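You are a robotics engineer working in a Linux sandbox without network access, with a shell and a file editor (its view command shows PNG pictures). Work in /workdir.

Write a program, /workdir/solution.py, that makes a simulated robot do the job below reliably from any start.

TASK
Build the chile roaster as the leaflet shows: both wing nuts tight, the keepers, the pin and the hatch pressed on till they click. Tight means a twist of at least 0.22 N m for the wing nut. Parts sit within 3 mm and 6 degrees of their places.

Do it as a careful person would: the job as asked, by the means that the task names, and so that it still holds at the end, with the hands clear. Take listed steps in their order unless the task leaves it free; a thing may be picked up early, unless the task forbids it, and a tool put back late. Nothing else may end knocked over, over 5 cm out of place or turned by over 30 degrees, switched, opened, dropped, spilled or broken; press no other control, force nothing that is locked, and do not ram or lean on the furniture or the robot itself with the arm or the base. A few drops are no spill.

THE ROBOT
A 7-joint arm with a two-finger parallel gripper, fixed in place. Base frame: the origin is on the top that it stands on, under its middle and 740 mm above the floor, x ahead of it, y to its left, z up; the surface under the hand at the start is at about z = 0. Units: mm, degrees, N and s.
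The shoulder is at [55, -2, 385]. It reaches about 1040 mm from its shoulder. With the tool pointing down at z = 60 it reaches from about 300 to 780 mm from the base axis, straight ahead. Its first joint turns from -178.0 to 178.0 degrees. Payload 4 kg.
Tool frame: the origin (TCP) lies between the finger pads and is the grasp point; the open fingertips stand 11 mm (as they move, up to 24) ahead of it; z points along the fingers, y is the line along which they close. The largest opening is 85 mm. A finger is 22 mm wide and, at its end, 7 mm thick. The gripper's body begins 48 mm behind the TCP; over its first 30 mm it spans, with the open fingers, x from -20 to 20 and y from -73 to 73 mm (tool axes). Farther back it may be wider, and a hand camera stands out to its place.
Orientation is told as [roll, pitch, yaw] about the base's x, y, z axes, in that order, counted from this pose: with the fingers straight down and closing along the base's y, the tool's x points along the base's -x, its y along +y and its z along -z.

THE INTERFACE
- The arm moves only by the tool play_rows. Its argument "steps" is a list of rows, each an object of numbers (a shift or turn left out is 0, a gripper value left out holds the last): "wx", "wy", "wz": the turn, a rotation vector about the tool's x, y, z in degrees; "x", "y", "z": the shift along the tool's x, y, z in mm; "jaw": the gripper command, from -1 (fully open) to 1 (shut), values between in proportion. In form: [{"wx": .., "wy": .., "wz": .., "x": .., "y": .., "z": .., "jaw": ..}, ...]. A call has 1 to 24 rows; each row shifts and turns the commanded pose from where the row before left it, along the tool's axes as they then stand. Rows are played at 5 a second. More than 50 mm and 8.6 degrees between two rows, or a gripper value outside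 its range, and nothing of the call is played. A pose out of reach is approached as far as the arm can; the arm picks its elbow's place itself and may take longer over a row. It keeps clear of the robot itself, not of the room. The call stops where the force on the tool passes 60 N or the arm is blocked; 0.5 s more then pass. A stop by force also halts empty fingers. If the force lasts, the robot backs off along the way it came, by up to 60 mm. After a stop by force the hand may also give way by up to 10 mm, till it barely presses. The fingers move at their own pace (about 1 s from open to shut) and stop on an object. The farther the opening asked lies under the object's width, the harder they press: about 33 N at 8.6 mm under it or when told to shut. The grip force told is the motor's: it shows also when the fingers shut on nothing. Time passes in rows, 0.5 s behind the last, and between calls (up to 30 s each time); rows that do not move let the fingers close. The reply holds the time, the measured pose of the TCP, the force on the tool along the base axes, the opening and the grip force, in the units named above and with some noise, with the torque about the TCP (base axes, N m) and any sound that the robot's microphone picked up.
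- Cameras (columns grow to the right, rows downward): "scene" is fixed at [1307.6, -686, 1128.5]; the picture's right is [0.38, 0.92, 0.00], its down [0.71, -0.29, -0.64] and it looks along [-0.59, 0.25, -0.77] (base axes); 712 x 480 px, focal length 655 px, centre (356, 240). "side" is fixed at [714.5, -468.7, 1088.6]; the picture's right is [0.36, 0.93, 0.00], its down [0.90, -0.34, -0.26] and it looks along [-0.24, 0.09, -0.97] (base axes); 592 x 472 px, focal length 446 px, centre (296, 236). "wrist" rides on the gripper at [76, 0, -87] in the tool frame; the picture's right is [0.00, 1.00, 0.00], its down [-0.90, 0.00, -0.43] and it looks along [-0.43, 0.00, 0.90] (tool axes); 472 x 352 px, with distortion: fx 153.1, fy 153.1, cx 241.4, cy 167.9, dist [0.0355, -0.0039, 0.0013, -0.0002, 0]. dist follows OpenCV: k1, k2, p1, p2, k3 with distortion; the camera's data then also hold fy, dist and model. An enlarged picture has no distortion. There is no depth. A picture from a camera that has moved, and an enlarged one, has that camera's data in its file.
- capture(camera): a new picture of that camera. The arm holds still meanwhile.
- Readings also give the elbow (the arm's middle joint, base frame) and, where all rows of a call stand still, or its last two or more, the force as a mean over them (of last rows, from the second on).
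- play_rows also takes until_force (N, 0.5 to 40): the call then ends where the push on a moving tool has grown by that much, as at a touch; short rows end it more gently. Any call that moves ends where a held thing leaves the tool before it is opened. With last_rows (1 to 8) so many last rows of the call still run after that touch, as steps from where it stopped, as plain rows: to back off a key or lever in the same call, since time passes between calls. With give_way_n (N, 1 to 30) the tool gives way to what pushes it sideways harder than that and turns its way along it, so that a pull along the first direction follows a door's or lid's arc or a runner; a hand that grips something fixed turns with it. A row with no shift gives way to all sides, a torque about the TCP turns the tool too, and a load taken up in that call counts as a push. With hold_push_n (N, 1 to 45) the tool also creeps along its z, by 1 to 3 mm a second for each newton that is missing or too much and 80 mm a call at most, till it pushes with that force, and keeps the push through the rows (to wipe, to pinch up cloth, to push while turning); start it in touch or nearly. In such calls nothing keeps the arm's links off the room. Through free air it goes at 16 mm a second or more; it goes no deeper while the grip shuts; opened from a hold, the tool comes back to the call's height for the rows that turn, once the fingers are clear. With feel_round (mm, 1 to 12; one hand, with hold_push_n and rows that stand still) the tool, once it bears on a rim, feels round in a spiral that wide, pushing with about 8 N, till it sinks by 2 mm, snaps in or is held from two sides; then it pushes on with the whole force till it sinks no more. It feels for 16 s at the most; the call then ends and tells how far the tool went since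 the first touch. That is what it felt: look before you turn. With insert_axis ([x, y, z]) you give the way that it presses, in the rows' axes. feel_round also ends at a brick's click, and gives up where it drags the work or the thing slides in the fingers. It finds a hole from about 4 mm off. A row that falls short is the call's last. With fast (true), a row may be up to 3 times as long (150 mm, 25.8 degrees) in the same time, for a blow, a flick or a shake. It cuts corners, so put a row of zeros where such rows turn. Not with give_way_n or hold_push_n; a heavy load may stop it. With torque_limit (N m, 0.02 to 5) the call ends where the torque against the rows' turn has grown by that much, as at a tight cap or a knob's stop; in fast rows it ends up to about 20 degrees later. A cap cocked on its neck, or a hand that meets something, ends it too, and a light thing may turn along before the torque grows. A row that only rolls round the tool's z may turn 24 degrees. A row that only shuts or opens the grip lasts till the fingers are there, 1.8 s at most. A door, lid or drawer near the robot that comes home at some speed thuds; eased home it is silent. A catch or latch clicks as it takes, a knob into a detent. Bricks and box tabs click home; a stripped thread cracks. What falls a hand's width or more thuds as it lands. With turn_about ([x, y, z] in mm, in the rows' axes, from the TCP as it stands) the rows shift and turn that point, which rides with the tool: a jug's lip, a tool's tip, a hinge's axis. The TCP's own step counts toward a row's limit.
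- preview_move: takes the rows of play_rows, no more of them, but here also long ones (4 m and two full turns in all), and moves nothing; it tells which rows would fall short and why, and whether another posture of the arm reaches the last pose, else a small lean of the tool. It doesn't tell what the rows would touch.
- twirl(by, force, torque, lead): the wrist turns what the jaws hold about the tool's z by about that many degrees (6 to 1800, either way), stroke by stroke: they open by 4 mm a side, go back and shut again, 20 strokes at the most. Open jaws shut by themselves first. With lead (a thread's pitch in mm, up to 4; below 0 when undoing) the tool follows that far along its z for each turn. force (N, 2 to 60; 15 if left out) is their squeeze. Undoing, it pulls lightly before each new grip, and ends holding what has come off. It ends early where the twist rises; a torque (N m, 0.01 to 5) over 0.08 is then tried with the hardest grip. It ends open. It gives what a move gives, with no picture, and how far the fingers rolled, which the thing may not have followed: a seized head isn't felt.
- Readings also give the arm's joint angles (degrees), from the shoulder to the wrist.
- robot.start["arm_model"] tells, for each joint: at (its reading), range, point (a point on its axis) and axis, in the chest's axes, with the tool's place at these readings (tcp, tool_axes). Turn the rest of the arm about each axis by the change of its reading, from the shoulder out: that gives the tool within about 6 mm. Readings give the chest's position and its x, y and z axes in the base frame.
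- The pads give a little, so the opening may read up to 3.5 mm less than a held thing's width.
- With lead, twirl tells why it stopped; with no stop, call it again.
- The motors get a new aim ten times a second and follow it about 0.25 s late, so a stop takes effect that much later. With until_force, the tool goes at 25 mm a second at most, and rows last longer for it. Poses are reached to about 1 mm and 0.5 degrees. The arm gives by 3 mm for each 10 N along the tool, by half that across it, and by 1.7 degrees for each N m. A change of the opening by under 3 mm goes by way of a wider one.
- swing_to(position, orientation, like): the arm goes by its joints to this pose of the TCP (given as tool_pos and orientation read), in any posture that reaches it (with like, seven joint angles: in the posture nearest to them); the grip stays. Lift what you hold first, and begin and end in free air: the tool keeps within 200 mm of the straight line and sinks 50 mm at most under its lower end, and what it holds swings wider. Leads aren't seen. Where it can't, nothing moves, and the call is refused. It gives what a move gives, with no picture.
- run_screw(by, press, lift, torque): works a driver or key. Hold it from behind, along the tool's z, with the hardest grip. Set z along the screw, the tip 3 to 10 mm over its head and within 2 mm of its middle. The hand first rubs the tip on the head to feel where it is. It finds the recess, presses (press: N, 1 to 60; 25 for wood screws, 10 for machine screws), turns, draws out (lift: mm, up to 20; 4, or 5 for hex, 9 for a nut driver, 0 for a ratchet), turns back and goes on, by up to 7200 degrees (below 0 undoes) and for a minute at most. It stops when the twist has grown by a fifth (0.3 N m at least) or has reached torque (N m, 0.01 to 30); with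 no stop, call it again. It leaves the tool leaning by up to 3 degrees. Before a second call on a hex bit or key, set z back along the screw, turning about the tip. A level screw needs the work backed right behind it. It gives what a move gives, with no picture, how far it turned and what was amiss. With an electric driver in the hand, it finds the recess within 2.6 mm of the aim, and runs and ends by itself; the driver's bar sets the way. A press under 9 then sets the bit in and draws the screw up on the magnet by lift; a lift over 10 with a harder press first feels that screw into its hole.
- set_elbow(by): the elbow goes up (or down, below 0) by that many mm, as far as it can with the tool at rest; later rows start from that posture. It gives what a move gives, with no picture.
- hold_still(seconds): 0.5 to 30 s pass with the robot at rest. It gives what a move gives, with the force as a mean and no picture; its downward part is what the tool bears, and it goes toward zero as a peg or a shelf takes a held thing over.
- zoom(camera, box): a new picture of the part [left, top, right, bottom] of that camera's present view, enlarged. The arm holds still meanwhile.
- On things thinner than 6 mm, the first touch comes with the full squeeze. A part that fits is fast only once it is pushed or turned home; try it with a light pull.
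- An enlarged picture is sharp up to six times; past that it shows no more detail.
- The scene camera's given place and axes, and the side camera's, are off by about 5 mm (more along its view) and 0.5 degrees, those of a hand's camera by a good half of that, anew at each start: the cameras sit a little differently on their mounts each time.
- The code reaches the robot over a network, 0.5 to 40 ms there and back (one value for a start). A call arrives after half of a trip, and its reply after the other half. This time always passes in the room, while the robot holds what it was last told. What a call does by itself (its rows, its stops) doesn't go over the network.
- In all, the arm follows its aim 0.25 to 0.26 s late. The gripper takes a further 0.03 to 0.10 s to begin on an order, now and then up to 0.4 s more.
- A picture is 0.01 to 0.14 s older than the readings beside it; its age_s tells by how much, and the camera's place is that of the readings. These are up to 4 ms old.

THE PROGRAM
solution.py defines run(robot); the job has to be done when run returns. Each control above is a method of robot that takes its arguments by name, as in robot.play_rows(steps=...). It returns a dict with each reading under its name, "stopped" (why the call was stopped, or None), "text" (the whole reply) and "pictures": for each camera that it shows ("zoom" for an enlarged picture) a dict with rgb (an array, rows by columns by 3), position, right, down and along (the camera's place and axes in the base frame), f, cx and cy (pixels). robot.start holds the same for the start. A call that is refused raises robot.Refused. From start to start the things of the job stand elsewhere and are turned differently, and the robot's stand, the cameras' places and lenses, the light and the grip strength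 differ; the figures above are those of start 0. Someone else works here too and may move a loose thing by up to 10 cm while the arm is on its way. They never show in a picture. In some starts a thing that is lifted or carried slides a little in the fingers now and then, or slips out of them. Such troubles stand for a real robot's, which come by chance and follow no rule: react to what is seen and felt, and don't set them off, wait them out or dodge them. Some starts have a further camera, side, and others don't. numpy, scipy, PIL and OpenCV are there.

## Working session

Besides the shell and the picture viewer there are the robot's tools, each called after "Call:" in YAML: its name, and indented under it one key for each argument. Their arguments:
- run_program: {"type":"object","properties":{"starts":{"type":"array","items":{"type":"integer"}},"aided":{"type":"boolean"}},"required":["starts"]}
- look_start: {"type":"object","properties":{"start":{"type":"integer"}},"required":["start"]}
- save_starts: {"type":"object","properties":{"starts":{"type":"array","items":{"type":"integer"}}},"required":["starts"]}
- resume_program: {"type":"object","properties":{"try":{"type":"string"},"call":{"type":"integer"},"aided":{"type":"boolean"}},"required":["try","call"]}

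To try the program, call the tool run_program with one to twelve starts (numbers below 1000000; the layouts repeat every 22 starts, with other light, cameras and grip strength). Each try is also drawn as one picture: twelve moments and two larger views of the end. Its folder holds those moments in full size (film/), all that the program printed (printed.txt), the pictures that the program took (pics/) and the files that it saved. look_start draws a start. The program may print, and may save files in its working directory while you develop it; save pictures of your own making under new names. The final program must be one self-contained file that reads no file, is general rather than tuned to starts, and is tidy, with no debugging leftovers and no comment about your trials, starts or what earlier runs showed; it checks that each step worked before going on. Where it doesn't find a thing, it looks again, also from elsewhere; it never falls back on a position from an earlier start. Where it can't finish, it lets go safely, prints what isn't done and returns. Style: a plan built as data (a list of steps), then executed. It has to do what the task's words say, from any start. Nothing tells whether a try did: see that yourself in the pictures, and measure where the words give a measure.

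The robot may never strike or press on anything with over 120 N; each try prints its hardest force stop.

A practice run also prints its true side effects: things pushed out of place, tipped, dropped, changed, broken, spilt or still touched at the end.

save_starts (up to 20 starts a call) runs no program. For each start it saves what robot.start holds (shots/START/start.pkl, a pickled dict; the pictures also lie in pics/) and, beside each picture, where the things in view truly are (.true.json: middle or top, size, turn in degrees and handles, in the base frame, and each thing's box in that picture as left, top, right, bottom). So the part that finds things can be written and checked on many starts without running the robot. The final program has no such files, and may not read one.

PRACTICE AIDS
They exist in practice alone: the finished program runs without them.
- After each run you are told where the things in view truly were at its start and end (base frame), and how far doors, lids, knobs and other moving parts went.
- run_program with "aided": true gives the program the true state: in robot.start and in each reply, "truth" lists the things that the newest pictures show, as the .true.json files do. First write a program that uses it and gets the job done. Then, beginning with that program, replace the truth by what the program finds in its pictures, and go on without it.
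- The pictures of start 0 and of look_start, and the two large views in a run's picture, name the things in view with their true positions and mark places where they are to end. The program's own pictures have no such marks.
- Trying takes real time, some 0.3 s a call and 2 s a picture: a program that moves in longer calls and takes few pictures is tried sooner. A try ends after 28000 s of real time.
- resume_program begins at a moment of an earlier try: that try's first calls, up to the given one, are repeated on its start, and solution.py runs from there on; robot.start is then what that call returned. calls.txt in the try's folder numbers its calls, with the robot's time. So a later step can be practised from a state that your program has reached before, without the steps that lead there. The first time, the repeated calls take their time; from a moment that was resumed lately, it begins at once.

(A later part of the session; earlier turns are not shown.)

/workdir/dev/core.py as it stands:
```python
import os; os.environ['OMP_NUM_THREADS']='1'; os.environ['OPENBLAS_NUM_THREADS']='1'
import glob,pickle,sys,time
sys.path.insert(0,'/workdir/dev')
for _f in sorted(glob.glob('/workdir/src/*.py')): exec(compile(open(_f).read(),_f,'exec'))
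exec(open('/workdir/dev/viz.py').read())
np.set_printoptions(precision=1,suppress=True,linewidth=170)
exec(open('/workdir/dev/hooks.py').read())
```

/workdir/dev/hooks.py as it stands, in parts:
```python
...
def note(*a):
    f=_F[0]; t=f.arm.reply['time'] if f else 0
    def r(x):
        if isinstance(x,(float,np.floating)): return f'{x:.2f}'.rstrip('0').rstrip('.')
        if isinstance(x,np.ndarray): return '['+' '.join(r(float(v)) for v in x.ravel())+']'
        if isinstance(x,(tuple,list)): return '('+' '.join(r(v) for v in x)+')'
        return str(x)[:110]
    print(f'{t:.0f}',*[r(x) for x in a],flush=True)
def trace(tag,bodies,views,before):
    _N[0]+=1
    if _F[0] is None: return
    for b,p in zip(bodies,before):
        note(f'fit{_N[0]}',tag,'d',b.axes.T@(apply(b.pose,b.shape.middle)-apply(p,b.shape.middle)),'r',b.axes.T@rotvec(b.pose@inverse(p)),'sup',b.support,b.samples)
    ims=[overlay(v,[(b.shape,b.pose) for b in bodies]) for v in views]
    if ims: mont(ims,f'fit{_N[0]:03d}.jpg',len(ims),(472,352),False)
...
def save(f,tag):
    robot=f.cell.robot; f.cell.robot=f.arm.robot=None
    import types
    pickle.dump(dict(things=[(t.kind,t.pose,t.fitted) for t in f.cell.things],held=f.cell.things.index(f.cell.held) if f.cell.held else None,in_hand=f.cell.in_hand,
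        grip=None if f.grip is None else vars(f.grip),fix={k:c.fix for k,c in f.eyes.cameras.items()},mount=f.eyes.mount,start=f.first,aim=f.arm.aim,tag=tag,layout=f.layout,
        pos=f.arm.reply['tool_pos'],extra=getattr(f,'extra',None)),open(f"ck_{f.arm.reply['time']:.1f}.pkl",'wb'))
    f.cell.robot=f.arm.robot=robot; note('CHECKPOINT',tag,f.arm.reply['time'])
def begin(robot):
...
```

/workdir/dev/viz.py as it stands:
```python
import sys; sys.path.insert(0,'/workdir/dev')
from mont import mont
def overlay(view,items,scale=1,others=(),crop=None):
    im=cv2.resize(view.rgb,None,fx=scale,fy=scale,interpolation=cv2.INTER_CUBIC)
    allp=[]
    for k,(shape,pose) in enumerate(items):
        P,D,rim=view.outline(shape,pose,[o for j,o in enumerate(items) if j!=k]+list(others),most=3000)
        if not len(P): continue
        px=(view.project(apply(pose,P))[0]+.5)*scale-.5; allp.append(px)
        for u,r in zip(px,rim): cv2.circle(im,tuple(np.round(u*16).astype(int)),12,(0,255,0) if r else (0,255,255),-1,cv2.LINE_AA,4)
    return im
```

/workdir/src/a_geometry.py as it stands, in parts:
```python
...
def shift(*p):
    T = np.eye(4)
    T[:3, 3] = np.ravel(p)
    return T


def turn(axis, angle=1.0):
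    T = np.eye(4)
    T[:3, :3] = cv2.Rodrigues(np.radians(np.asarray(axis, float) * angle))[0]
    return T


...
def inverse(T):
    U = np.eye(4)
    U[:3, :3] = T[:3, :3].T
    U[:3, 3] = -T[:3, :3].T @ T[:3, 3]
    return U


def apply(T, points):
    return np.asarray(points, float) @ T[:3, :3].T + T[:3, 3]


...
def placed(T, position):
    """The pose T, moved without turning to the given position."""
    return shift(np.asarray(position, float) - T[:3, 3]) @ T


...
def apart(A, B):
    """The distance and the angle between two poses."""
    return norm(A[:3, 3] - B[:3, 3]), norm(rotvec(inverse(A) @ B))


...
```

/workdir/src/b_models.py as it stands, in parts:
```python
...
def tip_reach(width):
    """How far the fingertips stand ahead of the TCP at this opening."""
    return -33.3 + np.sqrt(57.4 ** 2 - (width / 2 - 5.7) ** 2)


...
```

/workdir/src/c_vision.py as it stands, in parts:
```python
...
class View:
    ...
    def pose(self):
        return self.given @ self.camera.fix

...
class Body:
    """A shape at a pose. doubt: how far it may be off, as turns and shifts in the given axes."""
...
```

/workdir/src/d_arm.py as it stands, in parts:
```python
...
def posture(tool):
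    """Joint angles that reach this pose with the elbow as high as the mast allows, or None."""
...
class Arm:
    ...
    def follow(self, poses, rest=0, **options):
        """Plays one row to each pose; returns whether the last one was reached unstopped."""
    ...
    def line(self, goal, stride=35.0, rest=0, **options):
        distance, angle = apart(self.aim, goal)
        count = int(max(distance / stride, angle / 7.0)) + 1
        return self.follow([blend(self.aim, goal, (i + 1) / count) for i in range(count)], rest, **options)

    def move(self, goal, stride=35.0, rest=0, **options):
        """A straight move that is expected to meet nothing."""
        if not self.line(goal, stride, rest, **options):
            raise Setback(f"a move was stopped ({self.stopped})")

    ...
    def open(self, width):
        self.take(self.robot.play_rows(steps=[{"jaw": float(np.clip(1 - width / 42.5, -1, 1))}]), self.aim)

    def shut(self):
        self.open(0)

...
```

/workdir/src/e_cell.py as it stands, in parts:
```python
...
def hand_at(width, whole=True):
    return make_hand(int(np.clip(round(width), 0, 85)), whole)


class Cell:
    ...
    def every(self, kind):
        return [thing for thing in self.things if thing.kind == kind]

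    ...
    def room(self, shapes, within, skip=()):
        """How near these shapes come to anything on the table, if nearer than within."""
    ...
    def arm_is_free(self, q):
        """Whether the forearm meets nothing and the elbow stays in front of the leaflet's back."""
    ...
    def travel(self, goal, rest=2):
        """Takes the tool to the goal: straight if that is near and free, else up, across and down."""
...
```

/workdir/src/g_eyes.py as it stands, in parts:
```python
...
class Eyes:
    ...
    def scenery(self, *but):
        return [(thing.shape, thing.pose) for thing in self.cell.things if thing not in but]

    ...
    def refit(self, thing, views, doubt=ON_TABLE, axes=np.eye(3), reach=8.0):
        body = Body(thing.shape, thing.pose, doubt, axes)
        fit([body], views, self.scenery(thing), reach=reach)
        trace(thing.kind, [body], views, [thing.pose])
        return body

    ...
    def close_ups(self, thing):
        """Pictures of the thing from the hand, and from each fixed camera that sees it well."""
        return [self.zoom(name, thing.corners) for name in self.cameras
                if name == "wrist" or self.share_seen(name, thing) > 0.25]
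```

Call:
run_program:
  starts: [1,8]

```text
start 1: the program ran to its end; ended at 114 s after 75 calls; force stops 0; side effects: none; picture: runs/013_start1/film.png
truly, at the start (base frame, mm): roaster base middle [484.0, 278.0, 19.0], turned 10.0 degrees; roaster upright middle [-22.0, 427.0, 56.0], turned -172.0 degrees; roaster upright middle [452.0, 464.0, 56.0], turned -27.0 degrees; flame spreader middle [771.0, 443.0, 8.0], turned 147.0 degrees; mesh drum middle [145.0, 292.0, 46.0], turned -178.0 degrees; crank middle [293.0, 458.0, 35.0], turned -115.0 degrees; wing nut middle [402.0, 558.0, 11.0], turned 78.0 degrees; axle keeper middle [363.0, 493.0, 9.0], turned 133.0 degrees; wing nut middle [174.0, 416.0, 11.0], turned -49.0 degrees; axle keeper middle [571.0, 449.0, 9.0], turned -44.0 degrees; drum hatch middle [725.0, 265.0, 15.0], turned 115.0 degrees; linch pin middle [335.0, 517.0, 19.0], turned 116.0 degrees; chile roaster leaflet middle [453.0, 34.0, 133.0], turned 176.0 degrees; crank holder middle [95.0, 440.0, 46.0], turned 180.0 degrees
truly, at the end (base frame, mm): roaster base middle [484.0, 278.0, 19.0], turned 10.0 degrees; roaster upright middle [368.0, 257.0, 70.0], turned -170.0 degrees; roaster upright middle [600.0, 298.0, 70.0], turned 10.0 degrees; flame spreader middle [771.0, 443.0, 8.0], turned 147.0 degrees; mesh drum middle [145.0, 292.0, 46.0], turned -178.0 degrees; crank middle [293.0, 458.0, 35.0], turned -115.0 degrees; wing nut middle [402.0, 558.0, 11.0], turned 78.0 degrees; axle keeper middle [363.0, 493.0, 9.0], turned 133.0 degrees; wing nut middle [360.0, 256.0, 36.0], turned 172.0 degrees; axle keeper middle [571.0, 449.0, 9.0], turned -44.0 degrees; drum hatch middle [725.0, 265.0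, 15.0], turned 115.0 degrees; linch pin middle [335.0, 517.0, 19.0], turned 116.0 degrees; chile roaster leaflet middle [453.0, 34.0, 133.0], turned 176.0 degrees; crank holder middle [95.0, 440.0, 46.0], turned 180.0 degrees
0 layout 1 (base crank drum hatch holder keeper keeper leaflet nut nut pin spreader stand upright upright)
18 fit1 calibrate d [0.51 0.07 -0.01] r [-0 0 -0.15] sup 0.98 1334
18 fit2 align scene d [-0 0 -0] r [-0 -0 -0] sup 0.95 450
18 fit3 align side d [0 -0 0] r [0 0 -0] sup 0.96 450
18 cam [-2.71 2.31 3.84] [0.05 0.21 0.03] [484.51 278.07 -0.01]
18 route upright lean 0 0 5.8 30
27 fit4 upright d [0.13 -0.33 -0.05] r [-0.05 -0.04 -0.4] sup 0.99 304
32 gripped 6.2 5.8 [-1.23 0.01 -0.1] [-0.21 0.08 -0.14]
34 lifted 6.2 [-0.29 0.24 -0.91] [-0.01 -0.01 -0.01]
42 fit5 upright d [-0.08 -0.09 -0.54] r [-0.11 0.12 0.29] sup 0.94 657
44 over (22.71 [-0.11 0.23 0])
45 over (20.07 [0.53 -0.7 0])
47 lowered (0.37 [0.63 -0.1 0]) [-0.4 -0.4 0.5] stopped in row 9: the force on the tool changed by as much as was asked; the commanded pose now lies on the ro
50 route upright lean 0 0 5.8 30
56 fit6 upright d [0.19 0.29 0.06] r [-0.08 -0.12 0.12] sup 0.99 289
60 gripped 6 5.8 [-0.13 -0.11 0.43] [0.01 0 0.24]
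62 lifted 6 [-0.25 0.34 -1.12] [0.03 0 -0.05]
69 fit7 upright d [-0.14 -0.14 -0.71] r [0.05 -0.15 -0.06] sup 0.9 791
70 over (24.54 [1.06 0.37 0])
71 over (21.34 [-0.54 0.37 0])
74 lowered (0.99 [-0.45 -0.46 0]) [-1 -0.2 0.4] stopped in row 10: the force on the tool changed by as much as was asked; the commanded pose now lies on the r
77 CHECKPOINT uprights 77
77 route nut lean 15 15 14 22
84 fit8 nut d [0.29 0.01 0.01] r [0.02 0.12 0.38] sup 0.99 145
89 gripped 4.1 14 [-0.19 0.81 -2.26] [0.25 -0.74 3.35]
91 lifted 4.1 [-0.15 -0.31 0.06] [-0.01 -0.03 -0.02]
102 fit9 nut d [0.75 0.45 -0.15] r [-0.36 1.67 -1.5] sup 0.96 272
104 over (6.99 [-0.36 0.49 0])
104 over (4.99 [-0.57 0.8 0])
106 lowered (-3.41 [0.23 -0.5 0]) [-0.3 0.5 0.6] stopped in row 5: the force on the tool changed by as much as was asked; the commanded pose now lies on the ro
106 touch [-0.14 0.53 25.09] 17.95 [-0.3 0.5 0.6] [-0.03 -0.03 0.02] 4.1 stopped in row 5: th ()
108 press [-0.04 0.51 24.99] 17.95 [-0.46 -0.2 4.73] [-0.08 0.01 -0.01] 4.1 None ()
108 fit10 nut d [-0.27 0.78 0.98] r [1.28 0.58 -0.62] sup 0.96 199
110 turned [0.24 1.29 23.82] -17.36 [-0.37 -0.13 4.53] [-0.03 0.04 0.05] 4.1 None ()
110 fit11 nut d [0.21 0.08 1.48] r [-1.56 10.3 0.1] sup 0.88 25
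110 seen [-2.01 2.47 22.63] -17.75 [-0.37 -0.13 4.53] [-0.03 0.04 0.05] 4.1 None ()
114 fit12 nut d [-0.3 1.74 2.74] r [1.27 9.63 -0.41] sup 0.97 330
114 nut [-0.25 0.16 25.17] -18.16
114 CHECKPOINT nut on 114.1

start 8: the program ran to its end; ended at 116 s after 71 calls; force stops 0; side effects: none; picture: runs/013_start8/film.png
truly, at the start (base frame, mm): roaster base middle [440.0, 285.0, 19.0], turned 180.0 degrees; roaster upright middle [208.0, 396.0, 56.0], turned -155.0 degrees; roaster upright middle [617.0, 420.0, 56.0], turned 178.0 degrees; flame spreader middle [767.0, 349.0, 8.0], turned 173.0 degrees; mesh drum middle [262.0, 134.0, 46.0], turned 0.0 degrees; crank middle [28.0, 313.0, 35.0], turned 87.0 degrees; wing nut middle [201.0, 219.0, 11.0], turned 179.0 degrees; axle keeper middle [494.0, 459.0, 9.0], turned -121.0 degrees; wing nut middle [383.0, 447.0, 11.0], turned 151.0 degrees; axle keeper middle [303.0, 432.0, 9.0], turned -76.0 degrees; drum hatch middle [692.0, 203.0, 15.0], turned 162.0 degrees; linch pin middle [128.0, 329.0, 19.0], turned 64.0 degrees; chile roaster leaflet middle [541.0, -64.0, 133.0], turned -171.0 degrees
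truly, at the end (base frame, mm): roaster base middle [440.0, 285.0, 19.0], turned 180.0 degrees; roaster upright middle [322.0, 285.0, 70.0], turned -180.0 degrees; roaster upright middle [558.0, 285.0, 70.0], turned 0.0 degrees; flame spreader middle [767.0, 349.0, 8.0], turned 173.0 degrees; mesh drum middle [262.0, 134.0, 46.0], turned 0.0 degrees; crank middle [28.0, 313.0, 35.0], turned 87.0 degrees; wing nut middle [201.0, 219.0, 11.0], turned 179.0 degrees; axle keeper middle [494.0, 459.0, 9.0], turned -121.0 degrees; wing nut middle [439.0, 445.0, 11.0], turned 138.0 degrees; axle keeper middle [303.0, 432.0, 9.0], turned -76.0 degrees; drum hatch middle [692.0, 203.0, 15.0], turned 162.0 degrees; linch pin middle [128.0, 329.0, 19.0], turned 64.0 degrees; crank holder middle [102.0, 386.0, 46.0], turned 175.0 degrees; chile roaster leaflet middle [541.0, -64.0, 133.0], turned -171.0 degrees
0 layout 8 (base crank drum hatch keeper keeper leaflet nut nut pin spreader stand upright upright)
17 fit1 calibrate d [0.62 0.24 0] r [0 0 -0.05] sup 0.97 1336
17 fit2 align scene d [0 0 0] r [-0 0 -0] sup 0.98 449
17 fit3 align side d [-0 0 -0] r [-0 -0 -0] sup 0.99 438
17 cam [1.56 3.73 2.65] [-0.06 0.02 -0.1] [440.62 285.24 0]
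17 route upright lean 0 0 5.8 30
23 fit4 upright d [1.16 -0.26 0.03] r [-0.01 0.11 0.02] sup 0.99 288
28 gripped 6.2 5.8 [0.03 0.27 0.81] [-0.2 0.19 -0.05]
30 lifted 6.2 [-0.25 -0.14 -1.11] [-0.02 -0.02 0.07]
34 fit5 upright d [-0.25 -0.46 -0.64] r [-0.34 -0.18 -0.14] sup 0.91 843
36 over (23.03 [0.56 0.21 0])
37 over (20.43 [-0.74 0.35 0])
39 lowered (0.43 [0.06 -0.09 0]) [-0.9 -0.4 -0.6] stopped in row 9: the force on the tool changed by as much as was asked; the commanded pose now lies on the ro
42 route upright lean 0 0 5.8 30
49 fit6 upright d [0.54 0.23 0] r [0.09 0.11 0.37] sup 0.99 304
53 gripped 5.9 5.8 [-0.53 0.47 -0.11] [-0.15 -0.22 0.21]
55 lifted 5.9 [-0.22 0.16 -0.98] [0 0.01 0.01]
68 fit7 upright d [-0.01 0.38 -0.38] r [-0.24 0.36 -0.09] sup 0.87 636
70 over (23.28 [0.21 0.35 0])
71 over (19.88 [0.31 0.45 0])
73 lowered (0.38 [0.41 0.35 0]) [0.7 -0.3 -0.7] stopped in row 9: the force on the tool changed by as much as was asked; the commanded pose now lies on the ro
76 CHECKPOINT uprights 76.3
76 route nut lean 0 0 14 10
91 fit8 nut d [1.07 0.37 -0.01] r [-0.17 -0.05 0.09] sup 0.96 169
95 gripped 0 14 [-0.33 0.55 -0.12] [-0.04 0.02 0.09]
97 lifted 0 [0.02 -0.02 0.05] [-0.01 -0.06 0.01]
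104 fit9 nut d [0 0 0] r [0 0 0] sup 0 0
105 over (7.99 [0.07 -0.02 0])
106 over (4.79 [0.37 -0.02 0])
107 lowered (-1.01 [0.27 -0.22 0]) [0.3 0.1 0.4] stopped in row 5: the force on the tool changed by as much as was asked; the commanded pose now lies on the ro
107 touch [-0.27 0.22 27.49] 17.85 [0.3 0.1 0.4] [0 0.01 0.02] 0 stopped in row 5: th ()
109 press [-0.27 0.22 27.39] 17.85 [-0.58 -0.76 4.7] [-0.03 0.04 -0.02] 0 None ()
109 fit10 nut d [0 0 0] r [0 0 0] sup 0 0
111 turned [-0.92 -0.03 27.49] -18.05 [-0.09 -1.35 6.11] [-0.02 0.03 -0.01] 0 None ()
111 fit11 nut d [0 0 0] r [0 0 0] sup 0 0
111 seen [-0.92 -0.03 27.49] -18.05 [-0.09 -1.35 6.11] [-0.02 0.03 -0.01] 0 None ()
113 pull [-0.12 0.37 28.59] -18.05 [-0.4 0.11 0.05] [0.03 -0.01 0.01] 0 None ()
116 fit12 nut d [-0.03 -0.25 6.51] r [1.02 -2.08 2.77] sup 0.25 154
116 nut [-0.48 0.42 35.11] -15.31
116 CHECKPOINT nut on 116
```

```bash
cd /workdir; cat > solution.py <<'E'
exec(open('/workdir/dev/core.py').read())
def run(robot):
    f=begin(robot); cell,arm,eyes=f.cell,f.arm,f.eyes
    base=cell.one('base')
    nut=cell.every('nut')[1]
    seat=base.pose@shift(STUD_X,0,0)
    def look():
        b=eyes.refit(nut,eyes.close_ups(nut),(1,1,30,.3,.3,3)); 
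        if b.support<.8:
            V=eyes.close_ups(nut); c=[]
            for a in range(0,180,15):
                b=Body(nut.shape,nut.pose@turn(Z,a),(1,1,10,.3,.3,3)); fit([b],V,eyes.scenery(nut),reach=3); c.append(b)
            b=max(c,key=lambda b:b.support); trace('nut',[b],V,[nut.pose])
        nut.pose=b.pose; P=inverse(seat)@nut.pose; a=np.degrees(np.arctan2(P[1,0],P[0,0])); note('nut',P[:3,3],a); return P[2,3],a
    arm.shut()
    R=min((seat@turn(Y,8)@turn(Z,s)@DOWN for s in (0,180)),key=lambda T:apart(T,arm.pose)[1])
    def finger(a,z):
        c,s=np.cos(np.radians(a)),np.sin(np.radians(a))
        return placed(R,apply(seat,(2.5+15.5*c,16*s,z+1.5))-R[:3,2]*tip_reach(0))
    z,a=look()
    for k in range(4):
        a0=a+90 if np.cos(np.radians(a+90))>0 else a-90
        cell.travel(finger(a0,z+45)); arm.line(finger(a0,z+14),4,until_force=3); note('down',arm.stopped)
        ok=arm.follow([finger(a0-22.5*i,z+14) for i in range(1,33)],until_force=4); note('circled',ok,arm.force,arm.stopped,(inverse(seat)@arm.pose@shift(0,0,tip_reach(0)))[:3,3])
        arm.move(shift(0,0,40)@arm.aim,10,rest=2)
        z,a=look()
        if not ok: break
    save(f,'run down')
E
```

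```text
(no output)
```

Call:
resume_program:
  try: "013_start1"
  call: 75

```text
start 1: the program ran to its end; ended at 122 s after 11 calls; force stops 0; side effects: none; picture: runs/014_start1/film.png
truly, at the start (base frame, mm): roaster base middle [484.0, 278.0, 19.0], turned 10.0 degrees; roaster upright middle [-22.0, 427.0, 56.0], turned -172.0 degrees; roaster upright middle [452.0, 464.0, 56.0], turned -27.0 degrees; flame spreader middle [771.0, 443.0, 8.0], turned 147.0 degrees; mesh drum middle [145.0, 292.0, 46.0], turned -178.0 degrees; crank middle [293.0, 458.0, 35.0], turned -115.0 degrees; wing nut middle [402.0, 558.0, 11.0], turned 78.0 degrees; axle keeper middle [363.0, 493.0, 9.0], turned 133.0 degrees; wing nut middle [174.0, 416.0, 11.0], turned -49.0 degrees; axle keeper middle [571.0, 449.0, 9.0], turned -44.0 degrees; drum hatch middle [725.0, 265.0, 15.0], turned 115.0 degrees; linch pin middle [335.0, 517.0, 19.0], turned 116.0 degrees; chile roaster leaflet middle [453.0, 34.0, 133.0], turned 176.0 degrees; crank holder middle [95.0, 440.0, 46.0], turned 180.0 degrees
truly, at the end (base frame, mm): roaster base middle [484.0, 279.0, 19.0], turned 10.0 degrees; roaster upright middle [367.0, 259.0, 70.0], turned -170.0 degrees; roaster upright middle [600.0, 298.0, 70.0], turned 10.0 degrees; flame spreader middle [771.0, 443.0, 8.0], turned 147.0 degrees; mesh drum middle [145.0, 292.0, 46.0], turned -178.0 degrees; crank middle [293.0, 458.0, 35.0], turned -115.0 degrees; wing nut middle [402.0, 558.0, 11.0], turned 78.0 degrees; axle keeper middle [363.0, 493.0, 9.0], turned 133.0 degrees; wing nut middle [360.0, 258.0, 36.0], turned 162.0 degrees; axle keeper middle [571.0, 449.0, 9.0], turned -44.0 degrees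; drum hatch middle [725.0, 265.0, 15.0], turned 115.0 degrees; linch pin middle [335.0, 517.0, 19.0], turned 116.0 degrees; chile roaster leaflet middle [453.0, 34.0, 133.0], turned 176.0 degrees; crank holder middle [95.0, 440.0, 46.0], turned 180.0 degrees
113 RESUMED nut on
114 fit1 nut d [0.05 -0.19 -0.03] r [0.36 -0.04 0.12] sup 0.96 381
114 nut [-0.28 0.29 25.13] -18.04
119 down None
120 circled False [-0.9 0.2 -0.5] stopped in row 3: the force on the tool changed by as much as was asked; the commanded pose now lies on the ro [14.4 8.82 39.13]
122 fit2 nut d [-0.46 1.36 -0.03] r [-0.4 0.17 -9.36] sup 0.95 517
122 nut [0.02 -1.02 25.1] -27.39
122 CHECKPOINT run down 121.9
```

```bash
cd /workdir; python - <<'E'
s=open('solution.py').read()
a=s.index('    R=min(')
s=s[:a]+'''    R=min((seat@turn(Z,s)@DOWN for s in (0,180)),key=lambda T:apart(T,arm.pose)[1])
    def finger(x,y,z): return placed(R,apply(seat,(x,y,z+tip_reach(0))))
    arc=[(11+10*np.cos(a),np.sign(a+1e-9*s)*7+10*np.sin(a)) for a,s in zip(np.radians([90,60,30,0,0,-30,-60,-90]),[1]*4+[-1]*4)]
    path=[(0,17),(6,17),*arc[:4],(21,0),*arc[4:],(5,-17),(-1,-17),(-6,-17)]
    z,a=look()
    cell.travel(finger(-6,17,55))
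    for k in range(4):
        for j in range(3):
            arm.move(finger(-6,17,52),rest=1)
            ok=arm.follow([finger(-6,17,43),finger(-6,17,34)]+[finger(x,y,34) for x,y in path],until_force=3.5)
            note('pushed',ok,arm.force,arm.stopped and arm.stopped[:30],(inverse(seat)@arm.pose@shift(0,0,tip_reach(0)))[:3,3])
            arm.move(shift(0,0,18)@arm.aim,10)
            if not ok: break
        arm.move(shift(0,0,25)@arm.aim,rest=2)
        z,a=look()
        if not ok: break
    save(f,'run down')
'''
open('solution.py','w').write(s)
E
```

```text
(no output)
```

Call:
resume_program:
  try: "013_start1"
  call: 75

```text
start 1: the program ran to its end; ended at 121 s after 12 calls; force stops 0; side effects: none; picture: runs/015_start1/film.png
truly, at the start (base frame, mm): roaster base middle [484.0, 278.0, 19.0], turned 10.0 degrees; roaster upright middle [-22.0, 427.0, 56.0], turned -172.0 degrees; roaster upright middle [452.0, 464.0, 56.0], turned -27.0 degrees; flame spreader middle [771.0, 443.0, 8.0], turned 147.0 degrees; mesh drum middle [145.0, 292.0, 46.0], turned -178.0 degrees; crank middle [293.0, 458.0, 35.0], turned -115.0 degrees; wing nut middle [402.0, 558.0, 11.0], turned 78.0 degrees; axle keeper middle [363.0, 493.0, 9.0], turned 133.0 degrees; wing nut middle [174.0, 416.0, 11.0], turned -49.0 degrees; axle keeper middle [571.0, 449.0, 9.0], turned -44.0 degrees; drum hatch middle [725.0, 265.0, 15.0], turned 115.0 degrees; linch pin middle [335.0, 517.0, 19.0], turned 116.0 degrees; chile roaster leaflet middle [453.0, 34.0, 133.0], turned 176.0 degrees; crank holder middle [95.0, 440.0, 46.0], turned 180.0 degrees
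truly, at the end (base frame, mm): roaster base middle [484.0, 278.0, 19.0], turned 10.0 degrees; roaster upright middle [368.0, 258.0, 70.0], turned -170.0 degrees; roaster upright middle [600.0, 298.0, 70.0], turned 10.0 degrees; flame spreader middle [771.0, 443.0, 8.0], turned 147.0 degrees; mesh drum middle [145.0, 292.0, 46.0], turned -178.0 degrees; crank middle [293.0, 458.0, 35.0], turned -115.0 degrees; wing nut middle [402.0, 558.0, 11.0], turned 78.0 degrees; axle keeper middle [363.0, 493.0, 9.0], turned 133.0 degrees; wing nut middle [360.0, 256.0, 36.0], turned 176.0 degrees; axle keeper middle [571.0, 449.0, 9.0], turned -44.0 degrees; drum hatch middle [725.0, 265.0, 15.0], turned 115.0 degrees; linch pin middle [335.0, 517.0, 19.0], turned 116.0 degrees; chile roaster leaflet middle [453.0, 34.0, 133.0], turned 176.0 degrees; crank holder middle [95.0, 440.0, 46.0], turned 180.0 degrees
113 RESUMED nut on
114 fit1 nut d [0.07 -0.31 -0.12] r [0.28 0.19 0.21] sup 0.96 366
114 nut [-0.24 0.42 25.05] -17.95
119 pushed False [0 -0.5 0.3] stopped in row 2: the force on [-6.31 17.23 40.19]
121 fit2 nut d [-0.05 0.02 0.09] r [-0.63 0.26 4.43] sup 0.95 357
121 nut [-0.14 0.49 25.14] -13.51
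121 CHECKPOINT run down 120.8
```

```bash
cd /workdir; python - <<'E'
s=open('solution.py').read()
a=s.index('    arc=[')
s=s[:a]+'''    path=[(-6,21),(0,21),(6,21),(12,19),(17,15),(20,10),(21,3),(21,-3),(20,-10),(17,-15),(12,-19),(6,-20),(0,-20),(-6,-20)]
    z,a=look()
    cell.travel(finger(-6,21,55))
    for k in range(4):
        first=next(i for i,p in enumerate(path) if gap(hand_at(0),finger(*p,35),nut.shape,nut.pose,5)>3)
        for j in range(3):
            arm.move(finger(*path[first],52),rest=1)
            ok=arm.follow([finger(*path[first],43)]+[finger(x,y,35) for x,y in path[first:]],until_force=3.5)
            note('pushed',first,ok,arm.force,arm.stopped and arm.stopped[:30],(inverse(seat)@arm.pose@shift(0,0,tip_reach(0)))[:3,3])
            arm.move(shift(0,0,18)@arm.aim,10); first=0
            if not ok: break
        arm.move(shift(0,0,25)@arm.aim,rest=2)
        z,a=look()
        if not ok: break
    save(f,'run down')
'''
open('solution.py','w').write(s)
E
```

```text
(no output)
```

Call:
resume_program:
  try: "013_start1"
  call: 75

```text
start 1: the program ran to its end; ended at 124 s after 15 calls; force stops 0; side effects: none; picture: runs/016_start1/film.png
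truly, at the start (base frame, mm): roaster base middle [484.0, 278.0, 19.0], turned 10.0 degrees; roaster upright middle [-22.0, 427.0, 56.0], turned -172.0 degrees; roaster upright middle [452.0, 464.0, 56.0], turned -27.0 degrees; flame spreader middle [771.0, 443.0, 8.0], turned 147.0 degrees; mesh drum middle [145.0, 292.0, 46.0], turned -178.0 degrees; crank middle [293.0, 458.0, 35.0], turned -115.0 degrees; wing nut middle [402.0, 558.0, 11.0], turned 78.0 degrees; axle keeper middle [363.0, 493.0, 9.0], turned 133.0 degrees; wing nut middle [174.0, 416.0, 11.0], turned -49.0 degrees; axle keeper middle [571.0, 449.0, 9.0], turned -44.0 degrees; drum hatch middle [725.0, 265.0, 15.0], turned 115.0 degrees; linch pin middle [335.0, 517.0, 19.0], turned 116.0 degrees; chile roaster leaflet middle [453.0, 34.0, 133.0], turned 176.0 degrees; crank holder middle [95.0, 440.0, 46.0], turned 180.0 degrees
truly, at the end (base frame, mm): roaster base middle [484.0, 278.0, 19.0], turned 10.0 degrees; roaster upright middle [368.0, 258.0, 70.0], turned -170.0 degrees; roaster upright middle [600.0, 298.0, 70.0], turned 10.0 degrees; flame spreader middle [771.0, 443.0, 8.0], turned 147.0 degrees; mesh drum middle [145.0, 292.0, 46.0], turned -178.0 degrees; crank middle [293.0, 458.0, 35.0], turned -115.0 degrees; wing nut middle [402.0, 558.0, 11.0], turned 78.0 degrees; axle keeper middle [363.0, 493.0, 9.0], turned 133.0 degrees; wing nut middle [360.0, 256.0, 36.0], turned 71.0 degrees; axle keeper middle [571.0, 449.0, 9.0], turned -44.0 degrees; drum hatch middle [725.0, 265.0, 15.0], turned 115.0 degrees; linch pin middle [335.0, 517.0, 19.0], turned 116.0 degrees; chile roaster leaflet middle [453.0, 34.0, 133.0], turned 176.0 degrees; crank holder middle [95.0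, 440.0, 46.0], turned 180.0 degrees
113 RESUMED nut on
114 fit1 nut d [0.07 -0.31 -0.1] r [0.26 0.17 0.27] sup 0.96 366
114 nut [-0.24 0.42 25.06] -17.89
121 pushed 1 False [0 -0.5 0.3] stopped in row 13: the force o [10.62 -19.1 32.88]
124 fit2 nut d [0.2 -0.53 -1.36] r [-0.45 -1.4 -17.74] sup 0.59 199
124 fit3 nut d [-0.11 -0.07 -0.6] r [1.04 0.46 79.28] sup 0.92 260
124 nut [0.01 0.02 24.47] 61.36
124 CHECKPOINT run down 123.5
```

```bash
cd /workdir; python - <<'E'
s=open('solution.py').read()
a=s.index('    for k in range(4):')
s=s[:a]+'''    first=1
    for j in range(2):
        arm.move(finger(*path[first],52),rest=1)
        arm.move(finger(*path[first],35),6)
        for p in path[first:]:
            arm.follow([finger(*p,35)],rest=3); note(p,arm.force@seat[:3,:3],(inverse(seat)@arm.pose@shift(0,0,tip_reach(0)))[:3,3])
        arm.move(shift(0,0,18)@arm.aim,10); first=0
    arm.move(shift(0,0,25)@arm.aim,rest=2)
    z,a=look()
'''
open('solution.py','w').write(s)
E
```

```text
(no output)
```

Call:
resume_program:
  try: "013_start1"
  call: 75

```text
start 1: the program ran to its end; ended at 160 s after 43 calls; force stops 0; side effects: none; picture: runs/017_start1/film.png
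truly, at the start (base frame, mm): roaster base middle [484.0, 278.0, 19.0], turned 10.0 degrees; roaster upright middle [-22.0, 427.0, 56.0], turned -172.0 degrees; roaster upright middle [452.0, 464.0, 56.0], turned -27.0 degrees; flame spreader middle [771.0, 443.0, 8.0], turned 147.0 degrees; mesh drum middle [145.0, 292.0, 46.0], turned -178.0 degrees; crank middle [293.0, 458.0, 35.0], turned -115.0 degrees; wing nut middle [402.0, 558.0, 11.0], turned 78.0 degrees; axle keeper middle [363.0, 493.0, 9.0], turned 133.0 degrees; wing nut middle [174.0, 416.0, 11.0], turned -49.0 degrees; axle keeper middle [571.0, 449.0, 9.0], turned -44.0 degrees; drum hatch middle [725.0, 265.0, 15.0], turned 115.0 degrees; linch pin middle [335.0, 517.0, 19.0], turned 116.0 degrees; chile roaster leaflet middle [453.0, 34.0, 133.0], turned 176.0 degrees; crank holder middle [95.0, 440.0, 46.0], turned 180.0 degrees
truly, at the end (base frame, mm): roaster base middle [484.0, 278.0, 19.0], turned 10.0 degrees; roaster upright middle [368.0, 258.0, 70.0], turned -170.0 degrees; roaster upright middle [600.0, 298.0, 70.0], turned 10.0 degrees; flame spreader middle [771.0, 443.0, 8.0], turned 147.0 degrees; mesh drum middle [145.0, 292.0, 46.0], turned -178.0 degrees; crank middle [293.0, 458.0, 35.0], turned -115.0 degrees; wing nut middle [402.0, 558.0, 11.0], turned 78.0 degrees; axle keeper middle [363.0, 493.0, 9.0], turned 133.0 degrees; wing nut middle [360.0, 257.0, 35.0], turned -150.0 degrees; axle keeper middle [571.0, 449.0, 9.0], turned -44.0 degrees; drum hatch middle [725.0, 265.0, 15.0], turned 115.0 degrees; linch pin middle [335.0, 517.0, 19.0], turned 116.0 degrees; chile roaster leaflet middle [453.0, 34.0, 133.0], turned 176.0 degrees; crank holder middle [95.0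, 440.0, 46.0], turned 180.0 degrees
113 RESUMED nut on
114 fit1 nut d [0.06 -0.29 -0.07] r [0.21 0.13 0.26] sup 0.97 367
114 nut [-0.24 0.41 25.1] -17.9
120 (0 21) [-0.03 0.14 0.04] [-0.17 21.08 32.99]
121 (6 21) [0.12 0.06 0.24] [5.52 20.5 33.19]
122 (12 19) [0.17 -0.31 -0.21] [11.74 17.79 32.08]
124 (17 15) [-0.03 -0.14 0.25] [16.75 14.49 32.88]
125 (20 10) [-0.65 1.96 0.02] [19.78 10.35 32.38]
126 (21 3) [0.18 2.51 0.01] [20.79 3.84 32.58]
128 (21 -3) [0.68 1.85 0.36] [20.75 -2.24 32.58]
129 (20 -10) [0.37 0.34 0.14] [19.99 -10.13 32.78]
130 (17 -15) [1.14 -0.21 0.18] [17.14 -14.85 32.78]
132 (12 -19) [1.43 0.59 0.29] [12.79 -18.51 32.78]
133 (6 -20) [2.37 -0.25 0.26] [6.3 -19.62 32.88]
134 (0 -20) [4.72 -0.41 1.26] [1.69 -19.52 32.79]
136 (-6 -20) [0.11 -0.24 -0.08] [-6.51 -18.92 33.39]
140 (-6 21) [-0.02 0.16 0.15] [-5.87 20.96 32.69]
141 (0 21) [0.14 0.1 -0.11] [-0.22 21.39 33.49]
143 (6 21) [0.06 0.06 0.09] [5.6 20.99 33.19]
144 (12 19) [-1.17 1.5 -0.3] [12.18 19.14 33.08]
145 (17 15) [-0.03 -0 -0.04] [17.23 14.91 32.68]
147 (20 10) [-0.92 2.33 0.39] [20.16 10.75 31.88]
148 (21 3) [1.48 0.91 -0.49] [21.72 3.69 32.58]
149 (21 -3) [0.23 0.2 0.29] [21.01 -2.49 32.88]
151 (20 -10) [1.04 1.78 -0.15] [20.33 -8.77 32.58]
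152 (17 -15) [0.41 0.14 0.07] [16.87 -14.66 32.48]
153 (12 -19) [2.18 0.99 0.41] [12.8 -17.45 33.38]
155 (6 -20) [2.31 -0.17 0.47] [5.96 -19.3 33.18]
156 (0 -20) [4.5 -0.43 1.42] [1.93 -18.95 32.69]
157 (-6 -20) [0.25 -1.75 0.48] [-6.23 -20.04 32.59]
159 fit2 nut d [-0.5 -0.41 2.99] r [-0.56 -0.53 14.36] sup 0.57 154
159 fit3 nut d [-0.2 -0.08 -1.15] r [-0.93 1.28 38.11] sup 0.94 165
159 nut [0.1 0.51 23.95] 20.22
```

```bash
cd /workdir; python - <<'E'
s=open('solution.py').read()
a=s.index('    R=min(')
s=s[:a]+'''    R=min((seat@turn(Y,6)@turn(Z,s)@DOWN for s in (0,180)),key=lambda T:apart(T,arm.pose)[1])
    def finger(a,z): return placed(R,apply(seat,(20*np.cos(np.radians(a)),20*np.sin(np.radians(a)),z))-R[:3,2]*tip_reach(0))
    z,a=look()
    cell.travel(finger(118,55)); arm.aim=arm.pose
    path=np.linspace(118,-78,13)
    for k in range(6):
        first=next(i for i,p in enumerate(path) if gap(hand_at(0),finger(p,z+11),nut.shape,nut.pose,5)>2.5)
        for j in range(3):
            arm.move(finger(path[first],z+27))
            h=z+11-j*.5
            ok=arm.follow([finger(path[first],h+8)]+[finger(p,h) for p in path[first:]],until_force=4.5)
            note('pushed',first,ok,arm.force,arm.stopped and arm.stopped[:18],(inverse(seat)@arm.pose@shift(0,0,tip_reach(0)))[:3,3])
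            arm.move(shift(0,0,18)@arm.aim,10); first=0
            if not ok: break
        arm.move(finger(100,z+50),rest=2)
        z,a=look()
        if not ok and z<19.6: break
    save(f,'run down')
'''
open('solution.py','w').write(s)
E
```

```text
(no output)
```

Call:
resume_program:
  try: "013_start1"
  call: 75

```text
start 1: the program ran to its end; ended at 165 s after 62 calls; force stops 0; side effects: none; picture: runs/018_start1/film.png
truly, at the start (base frame, mm): roaster base middle [484.0, 278.0, 19.0], turned 10.0 degrees; roaster upright middle [-22.0, 427.0, 56.0], turned -172.0 degrees; roaster upright middle [452.0, 464.0, 56.0], turned -27.0 degrees; flame spreader middle [771.0, 443.0, 8.0], turned 147.0 degrees; mesh drum middle [145.0, 292.0, 46.0], turned -178.0 degrees; crank middle [293.0, 458.0, 35.0], turned -115.0 degrees; wing nut middle [402.0, 558.0, 11.0], turned 78.0 degrees; axle keeper middle [363.0, 493.0, 9.0], turned 133.0 degrees; wing nut middle [174.0, 416.0, 11.0], turned -49.0 degrees; axle keeper middle [571.0, 449.0, 9.0], turned -44.0 degrees; drum hatch middle [725.0, 265.0, 15.0], turned 115.0 degrees; linch pin middle [335.0, 517.0, 19.0], turned 116.0 degrees; chile roaster leaflet middle [453.0, 34.0, 133.0], turned 176.0 degrees; crank holder middle [95.0, 440.0, 46.0], turned 180.0 degrees
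truly, at the end (base frame, mm): roaster base middle [483.0, 280.0, 19.0], turned 9.0 degrees; roaster upright middle [366.0, 261.0, 70.0], turned -171.0 degrees; roaster upright middle [600.0, 298.0, 70.0], turned 9.0 degrees; flame spreader middle [771.0, 443.0, 8.0], turned 147.0 degrees; mesh drum middle [145.0, 292.0, 46.0], turned -178.0 degrees; crank middle [293.0, 458.0, 35.0], turned -115.0 degrees; wing nut middle [402.0, 558.0, 11.0], turned 78.0 degrees; axle keeper middle [363.0, 493.0, 9.0], turned 133.0 degrees; wing nut middle [359.0, 260.0, 35.0], turned 71.0 degrees; axle keeper middle [571.0, 449.0, 9.0], turned -44.0 degrees; drum hatch middle [725.0, 265.0, 15.0], turned 115.0 degrees; linch pin middle [335.0, 517.0, 19.0], turned 116.0 degrees; chile roaster leaflet middle [453.0, 34.0, 133.0], turned 176.0 degrees; crank holder middle [95.0, 440.0, 46.0], turned 180.0 degrees
113 RESUMED nut on
114 fit1 nut d [0.07 -0.31 -0.1] r [0.26 0.16 0.27] sup 0.96 366
114 nut [-0.24 0.43 25.06] -17.89
120 pushed 2 False [-0.1 -0.3 -0.1] stopped in row 7:  [17.39 9.37 36.22]
122 fit2 nut d [-0.37 0.7 -0.04] r [-0 0.26 -16.42] sup 0.93 379
122 nut [0.11 -0.29 25.02] -34.31
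126 pushed 3 True [-2.4 -0.9 1.1] None [6.39 -19.46 35.4]
130 pushed 0 False [-0.8 0.5 0.2] stopped in row 5:  [-2.32 20.83 34.72]
132 fit3 nut d [-0.39 -0.15 -0.66] r [-0.82 -1.24 -0.97] sup 0.51 374
132 fit4 nut d [-0.33 -0.16 -0.45] r [0.38 1.55 74.02] sup 0.96 329
132 nut [0.59 -0.36 24.57] 39.71
137 pushed 0 False [0.1 -0.8 -0.1] stopped in row 6:  [1.66 21.19 35.62]
139 fit5 nut d [-0.03 0.05 0.08] r [-0.68 -0.35 -19.02] sup 0.96 356
139 nut [0.6 -0.29 24.65] 20.69
144 pushed 0 True [-2.7 0 0.6] None [5.9 -19.42 34.79]
148 pushed 0 False [0 0 0.5] stopped in row 6:  [-0.34 19.1 35.82]
150 fit6 nut d [0.12 -0.06 -0.99] r [0.15 -0.21 6.67] sup 0.95 319
150 nut [0.43 -0.23 23.66] 27.35
154 pushed 0 False [0.9 0.4 0.8] stopped in row 10: [18.51 7.44 34.31]
156 fit7 nut d [-0.73 0.83 -1.67] r [0.76 0.38 8.33] sup 0.47 334
156 fit8 nut d [-0.68 2.14 -0.5] r [-0.84 1.09 122.22] sup 0.92 383
156 nut [0.64 -2.49 23.16] 149.59
162 pushed 2 False [0 -0.8 1] stopped in row 12: [11.91 -17.77 34.61]
164 fit9 nut d [-0.1 0.13 0.15] r [0.62 0 -13.06] sup 0.44 396
164 fit10 nut d [-0.3 0.34 0.29] r [0.04 1.1 91.99] sup 0.9 333
164 nut [1.03 -3 23.45] -118.42
164 CHECKPOINT run down 164.1
```

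```bash
cd /workdir
cat > dev/x_nut.py <<'E'
def stance(f,nut,seat):
    cell=f.cell; options=[]
    for lean,side in itertools.product((20,26,14,8),(0,180)):
        st=shift(0,0,10)@turn(Y,lean)@turn(Z,side)@DOWN@shift(0,0,4-tip_reach(14))
        def free(a):
            ends=[seat@shift(0,0,z)@turn(Z,a)@st for z in (19,25)]
            q=posture(ends[0])
            return q is not None and abs(q[6])<155 and cell.room([(hand_at(w),ends[0]) for w in (14,30,46)],2,[nut])>=2 and cell.arm_is_free(q)
        ok=np.array([free(a) for a in range(-60,61,5)]); note(lean,side,''.join('#' if o else '.' for o in ok))
        runs=[list(g) for k,g in itertools.groupby(zip(range(-60,61,5),ok),lambda p:p[1]) if k]
        for r in runs: options.append((min(r[-1][0]-r[0][0],90)-lean/10-abs(posture(seat@shift(0,0,19)@turn(Z,r[len(r)//2][0])@st)[6])/60,st,r[0][0],r[-1][0]))
    return max(options,key=lambda o:o[0])[1:]
E
python - <<'E'
s=open('solution.py').read()
a=s.index('    arm.shut()')
s=s[:a]+'''    exec(open('/workdir/dev/x_nut.py').read(),globals())
    z,a=look()
    st,lo,hi=stance(f,nut,seat); note('range',lo,hi)
    def tool(t): return seat@shift(0,0,z)@turn(Z,t)@st
    arm.open(46); at=None
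    for k in range(40):
        opts=[]
        for kind,ms in ((0,range(-20,21,5)),(90,range(-20,21,5))):
            for m in ms:
                t=(a-kind-m+90)%180-90
                if lo+10<=t<=hi+1: opts.append((t-lo-abs(m)*1.2,t,kind,m))
        _,t,kind,m=max(opts)
        if at is None: cell.travel(tool(t)@shift(0,0,-40)); arm.aim=arm.pose; arm.move(tool(t),8)
        else: arm.follow([tool(u) for u in np.linspace(at,t,int(abs(t-at)/8.3)+2)[1:]])
        arm.shut(); w=arm.width; F=arm.force
        ok=arm.follow([tool(u) for u in np.linspace(t,lo,int(abs(t-lo)/8.3)+2)[1:]],torque_limit=0.12)
        P=inverse(seat)@arm.pose@inverse(st); at=np.degrees(np.arctan2(P[1,0],P[0,0]))
        a-=t-at; z-=(t-at)/360
        note(k,kind,m,t,at,'w',w,arm.width,F,arm.force,arm.torque,P[:3,3],arm.stopped and arm.stopped[:60])
        if not ok: break
        arm.open(46)
    f.extra=(st,at,z,a); nut.pose=seat@shift(0,0,z)@turn(Z,a)
    save(f,'snug')
'''
open('solution.py','w').write(s)
E
```

```text
(no output)
```

Call:
resume_program:
  try: "013_start1"
  call: 75

```text
start 1: the program crashed; ended at 153 s after 26 calls; force stops 0; side effects: none; picture: runs/019_start1/film.png
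truly, at the start (base frame, mm): roaster base middle [484.0, 278.0, 19.0], turned 10.0 degrees; roaster upright middle [-22.0, 427.0, 56.0], turned -172.0 degrees; roaster upright middle [452.0, 464.0, 56.0], turned -27.0 degrees; flame spreader middle [771.0, 443.0, 8.0], turned 147.0 degrees; mesh drum middle [145.0, 292.0, 46.0], turned -178.0 degrees; crank middle [293.0, 458.0, 35.0], turned -115.0 degrees; wing nut middle [402.0, 558.0, 11.0], turned 78.0 degrees; axle keeper middle [363.0, 493.0, 9.0], turned 133.0 degrees; wing nut middle [174.0, 416.0, 11.0], turned -49.0 degrees; axle keeper middle [571.0, 449.0, 9.0], turned -44.0 degrees; drum hatch middle [725.0, 265.0, 15.0], turned 115.0 degrees; linch pin middle [335.0, 517.0, 19.0], turned 116.0 degrees; chile roaster leaflet middle [453.0, 34.0, 133.0], turned 176.0 degrees; crank holder middle [95.0, 440.0, 46.0], turned 180.0 degrees
truly, at the end (base frame, mm): roaster base middle [484.0, 278.0, 19.0], turned 10.0 degrees; roaster upright middle [367.0, 258.0, 70.0], turned -170.0 degrees; roaster upright middle [600.0, 298.0, 70.0], turned 10.0 degrees; flame spreader middle [771.0, 443.0, 8.0], turned 147.0 degrees; mesh drum middle [145.0, 292.0, 46.0], turned -178.0 degrees; crank middle [293.0, 458.0, 35.0], turned -115.0 degrees; wing nut middle [402.0, 558.0, 11.0], turned 78.0 degrees; axle keeper middle [363.0, 493.0, 9.0], turned 133.0 degrees; wing nut middle [360.0, 257.0, 36.0], turned 144.0 degrees; axle keeper middle [571.0, 449.0, 9.0], turned -44.0 degrees; drum hatch middle [725.0, 265.0, 15.0], turned 115.0 degrees; linch pin middle [335.0, 517.0, 19.0], turned 116.0 degrees; chile roaster leaflet middle [453.0, 34.0, 133.0], turned 176.0 degrees; crank holder middle [95.0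, 440.0, 46.0], turned 180.0 degrees
113 RESUMED nut on
113 fit1 nut d [-0.03 -0.15 0.03] r [-0.4 0.7 0.32] sup 0.97 326
113 nut [-0.05 0.36 25.19] -17.83
113 20 0 .........###########.....
113 20 180 ....#####................
113 26 0 .........................
113 26 180 .........................
113 14 0 ......###.#########......
113 14 180 ......####...............
113 8 0 .......###########.......
113 8 180 .......###########.......
113 range -25 25
130 0 0 -5 -12.83 -25.15 w 15 15 [0.14 0.22 -0.05] [0.5 0 2.2] [-0.01 0.01 0.01] [0.95 -0.22 25.41] None
135 1 0 -20 -10.15 -25.28 w 13.9 13.9 [0.02 0.06 -0.07] [1.9 0.8 0.3] [-0.03 0 0.05] [0.98 -0.22 24.81] None
140 2 90 20 24.72 -24.98 w 34.6 13.9 [0.13 -0.1 0.52] [-2.4 0.5 0.8] [0.01 0.02 0.06] [2.05 -1.06 24.4] None
146 3 90 0 -4.98 -24.87 w 13.8 13.8 [0.33 -0.07 0.12] [-1 2 0.3] [0.03 0 -0.04] [1.11 -0.52 24.41] None
151 4 90 -10 -14.87 -25.17 w 14.2 14.2 [0.43 0.55 0.48] [0.8 0.6 0] [0.01 0.02 -0.01] [1.06 -0.29 25.11] None
Traceback (most recent call last):
  File "solution.py", line 26, in run
    _,t,kind,m=max(opts)
               ~~~^^^^^^
ValueError: max() iterable argument is empty
```

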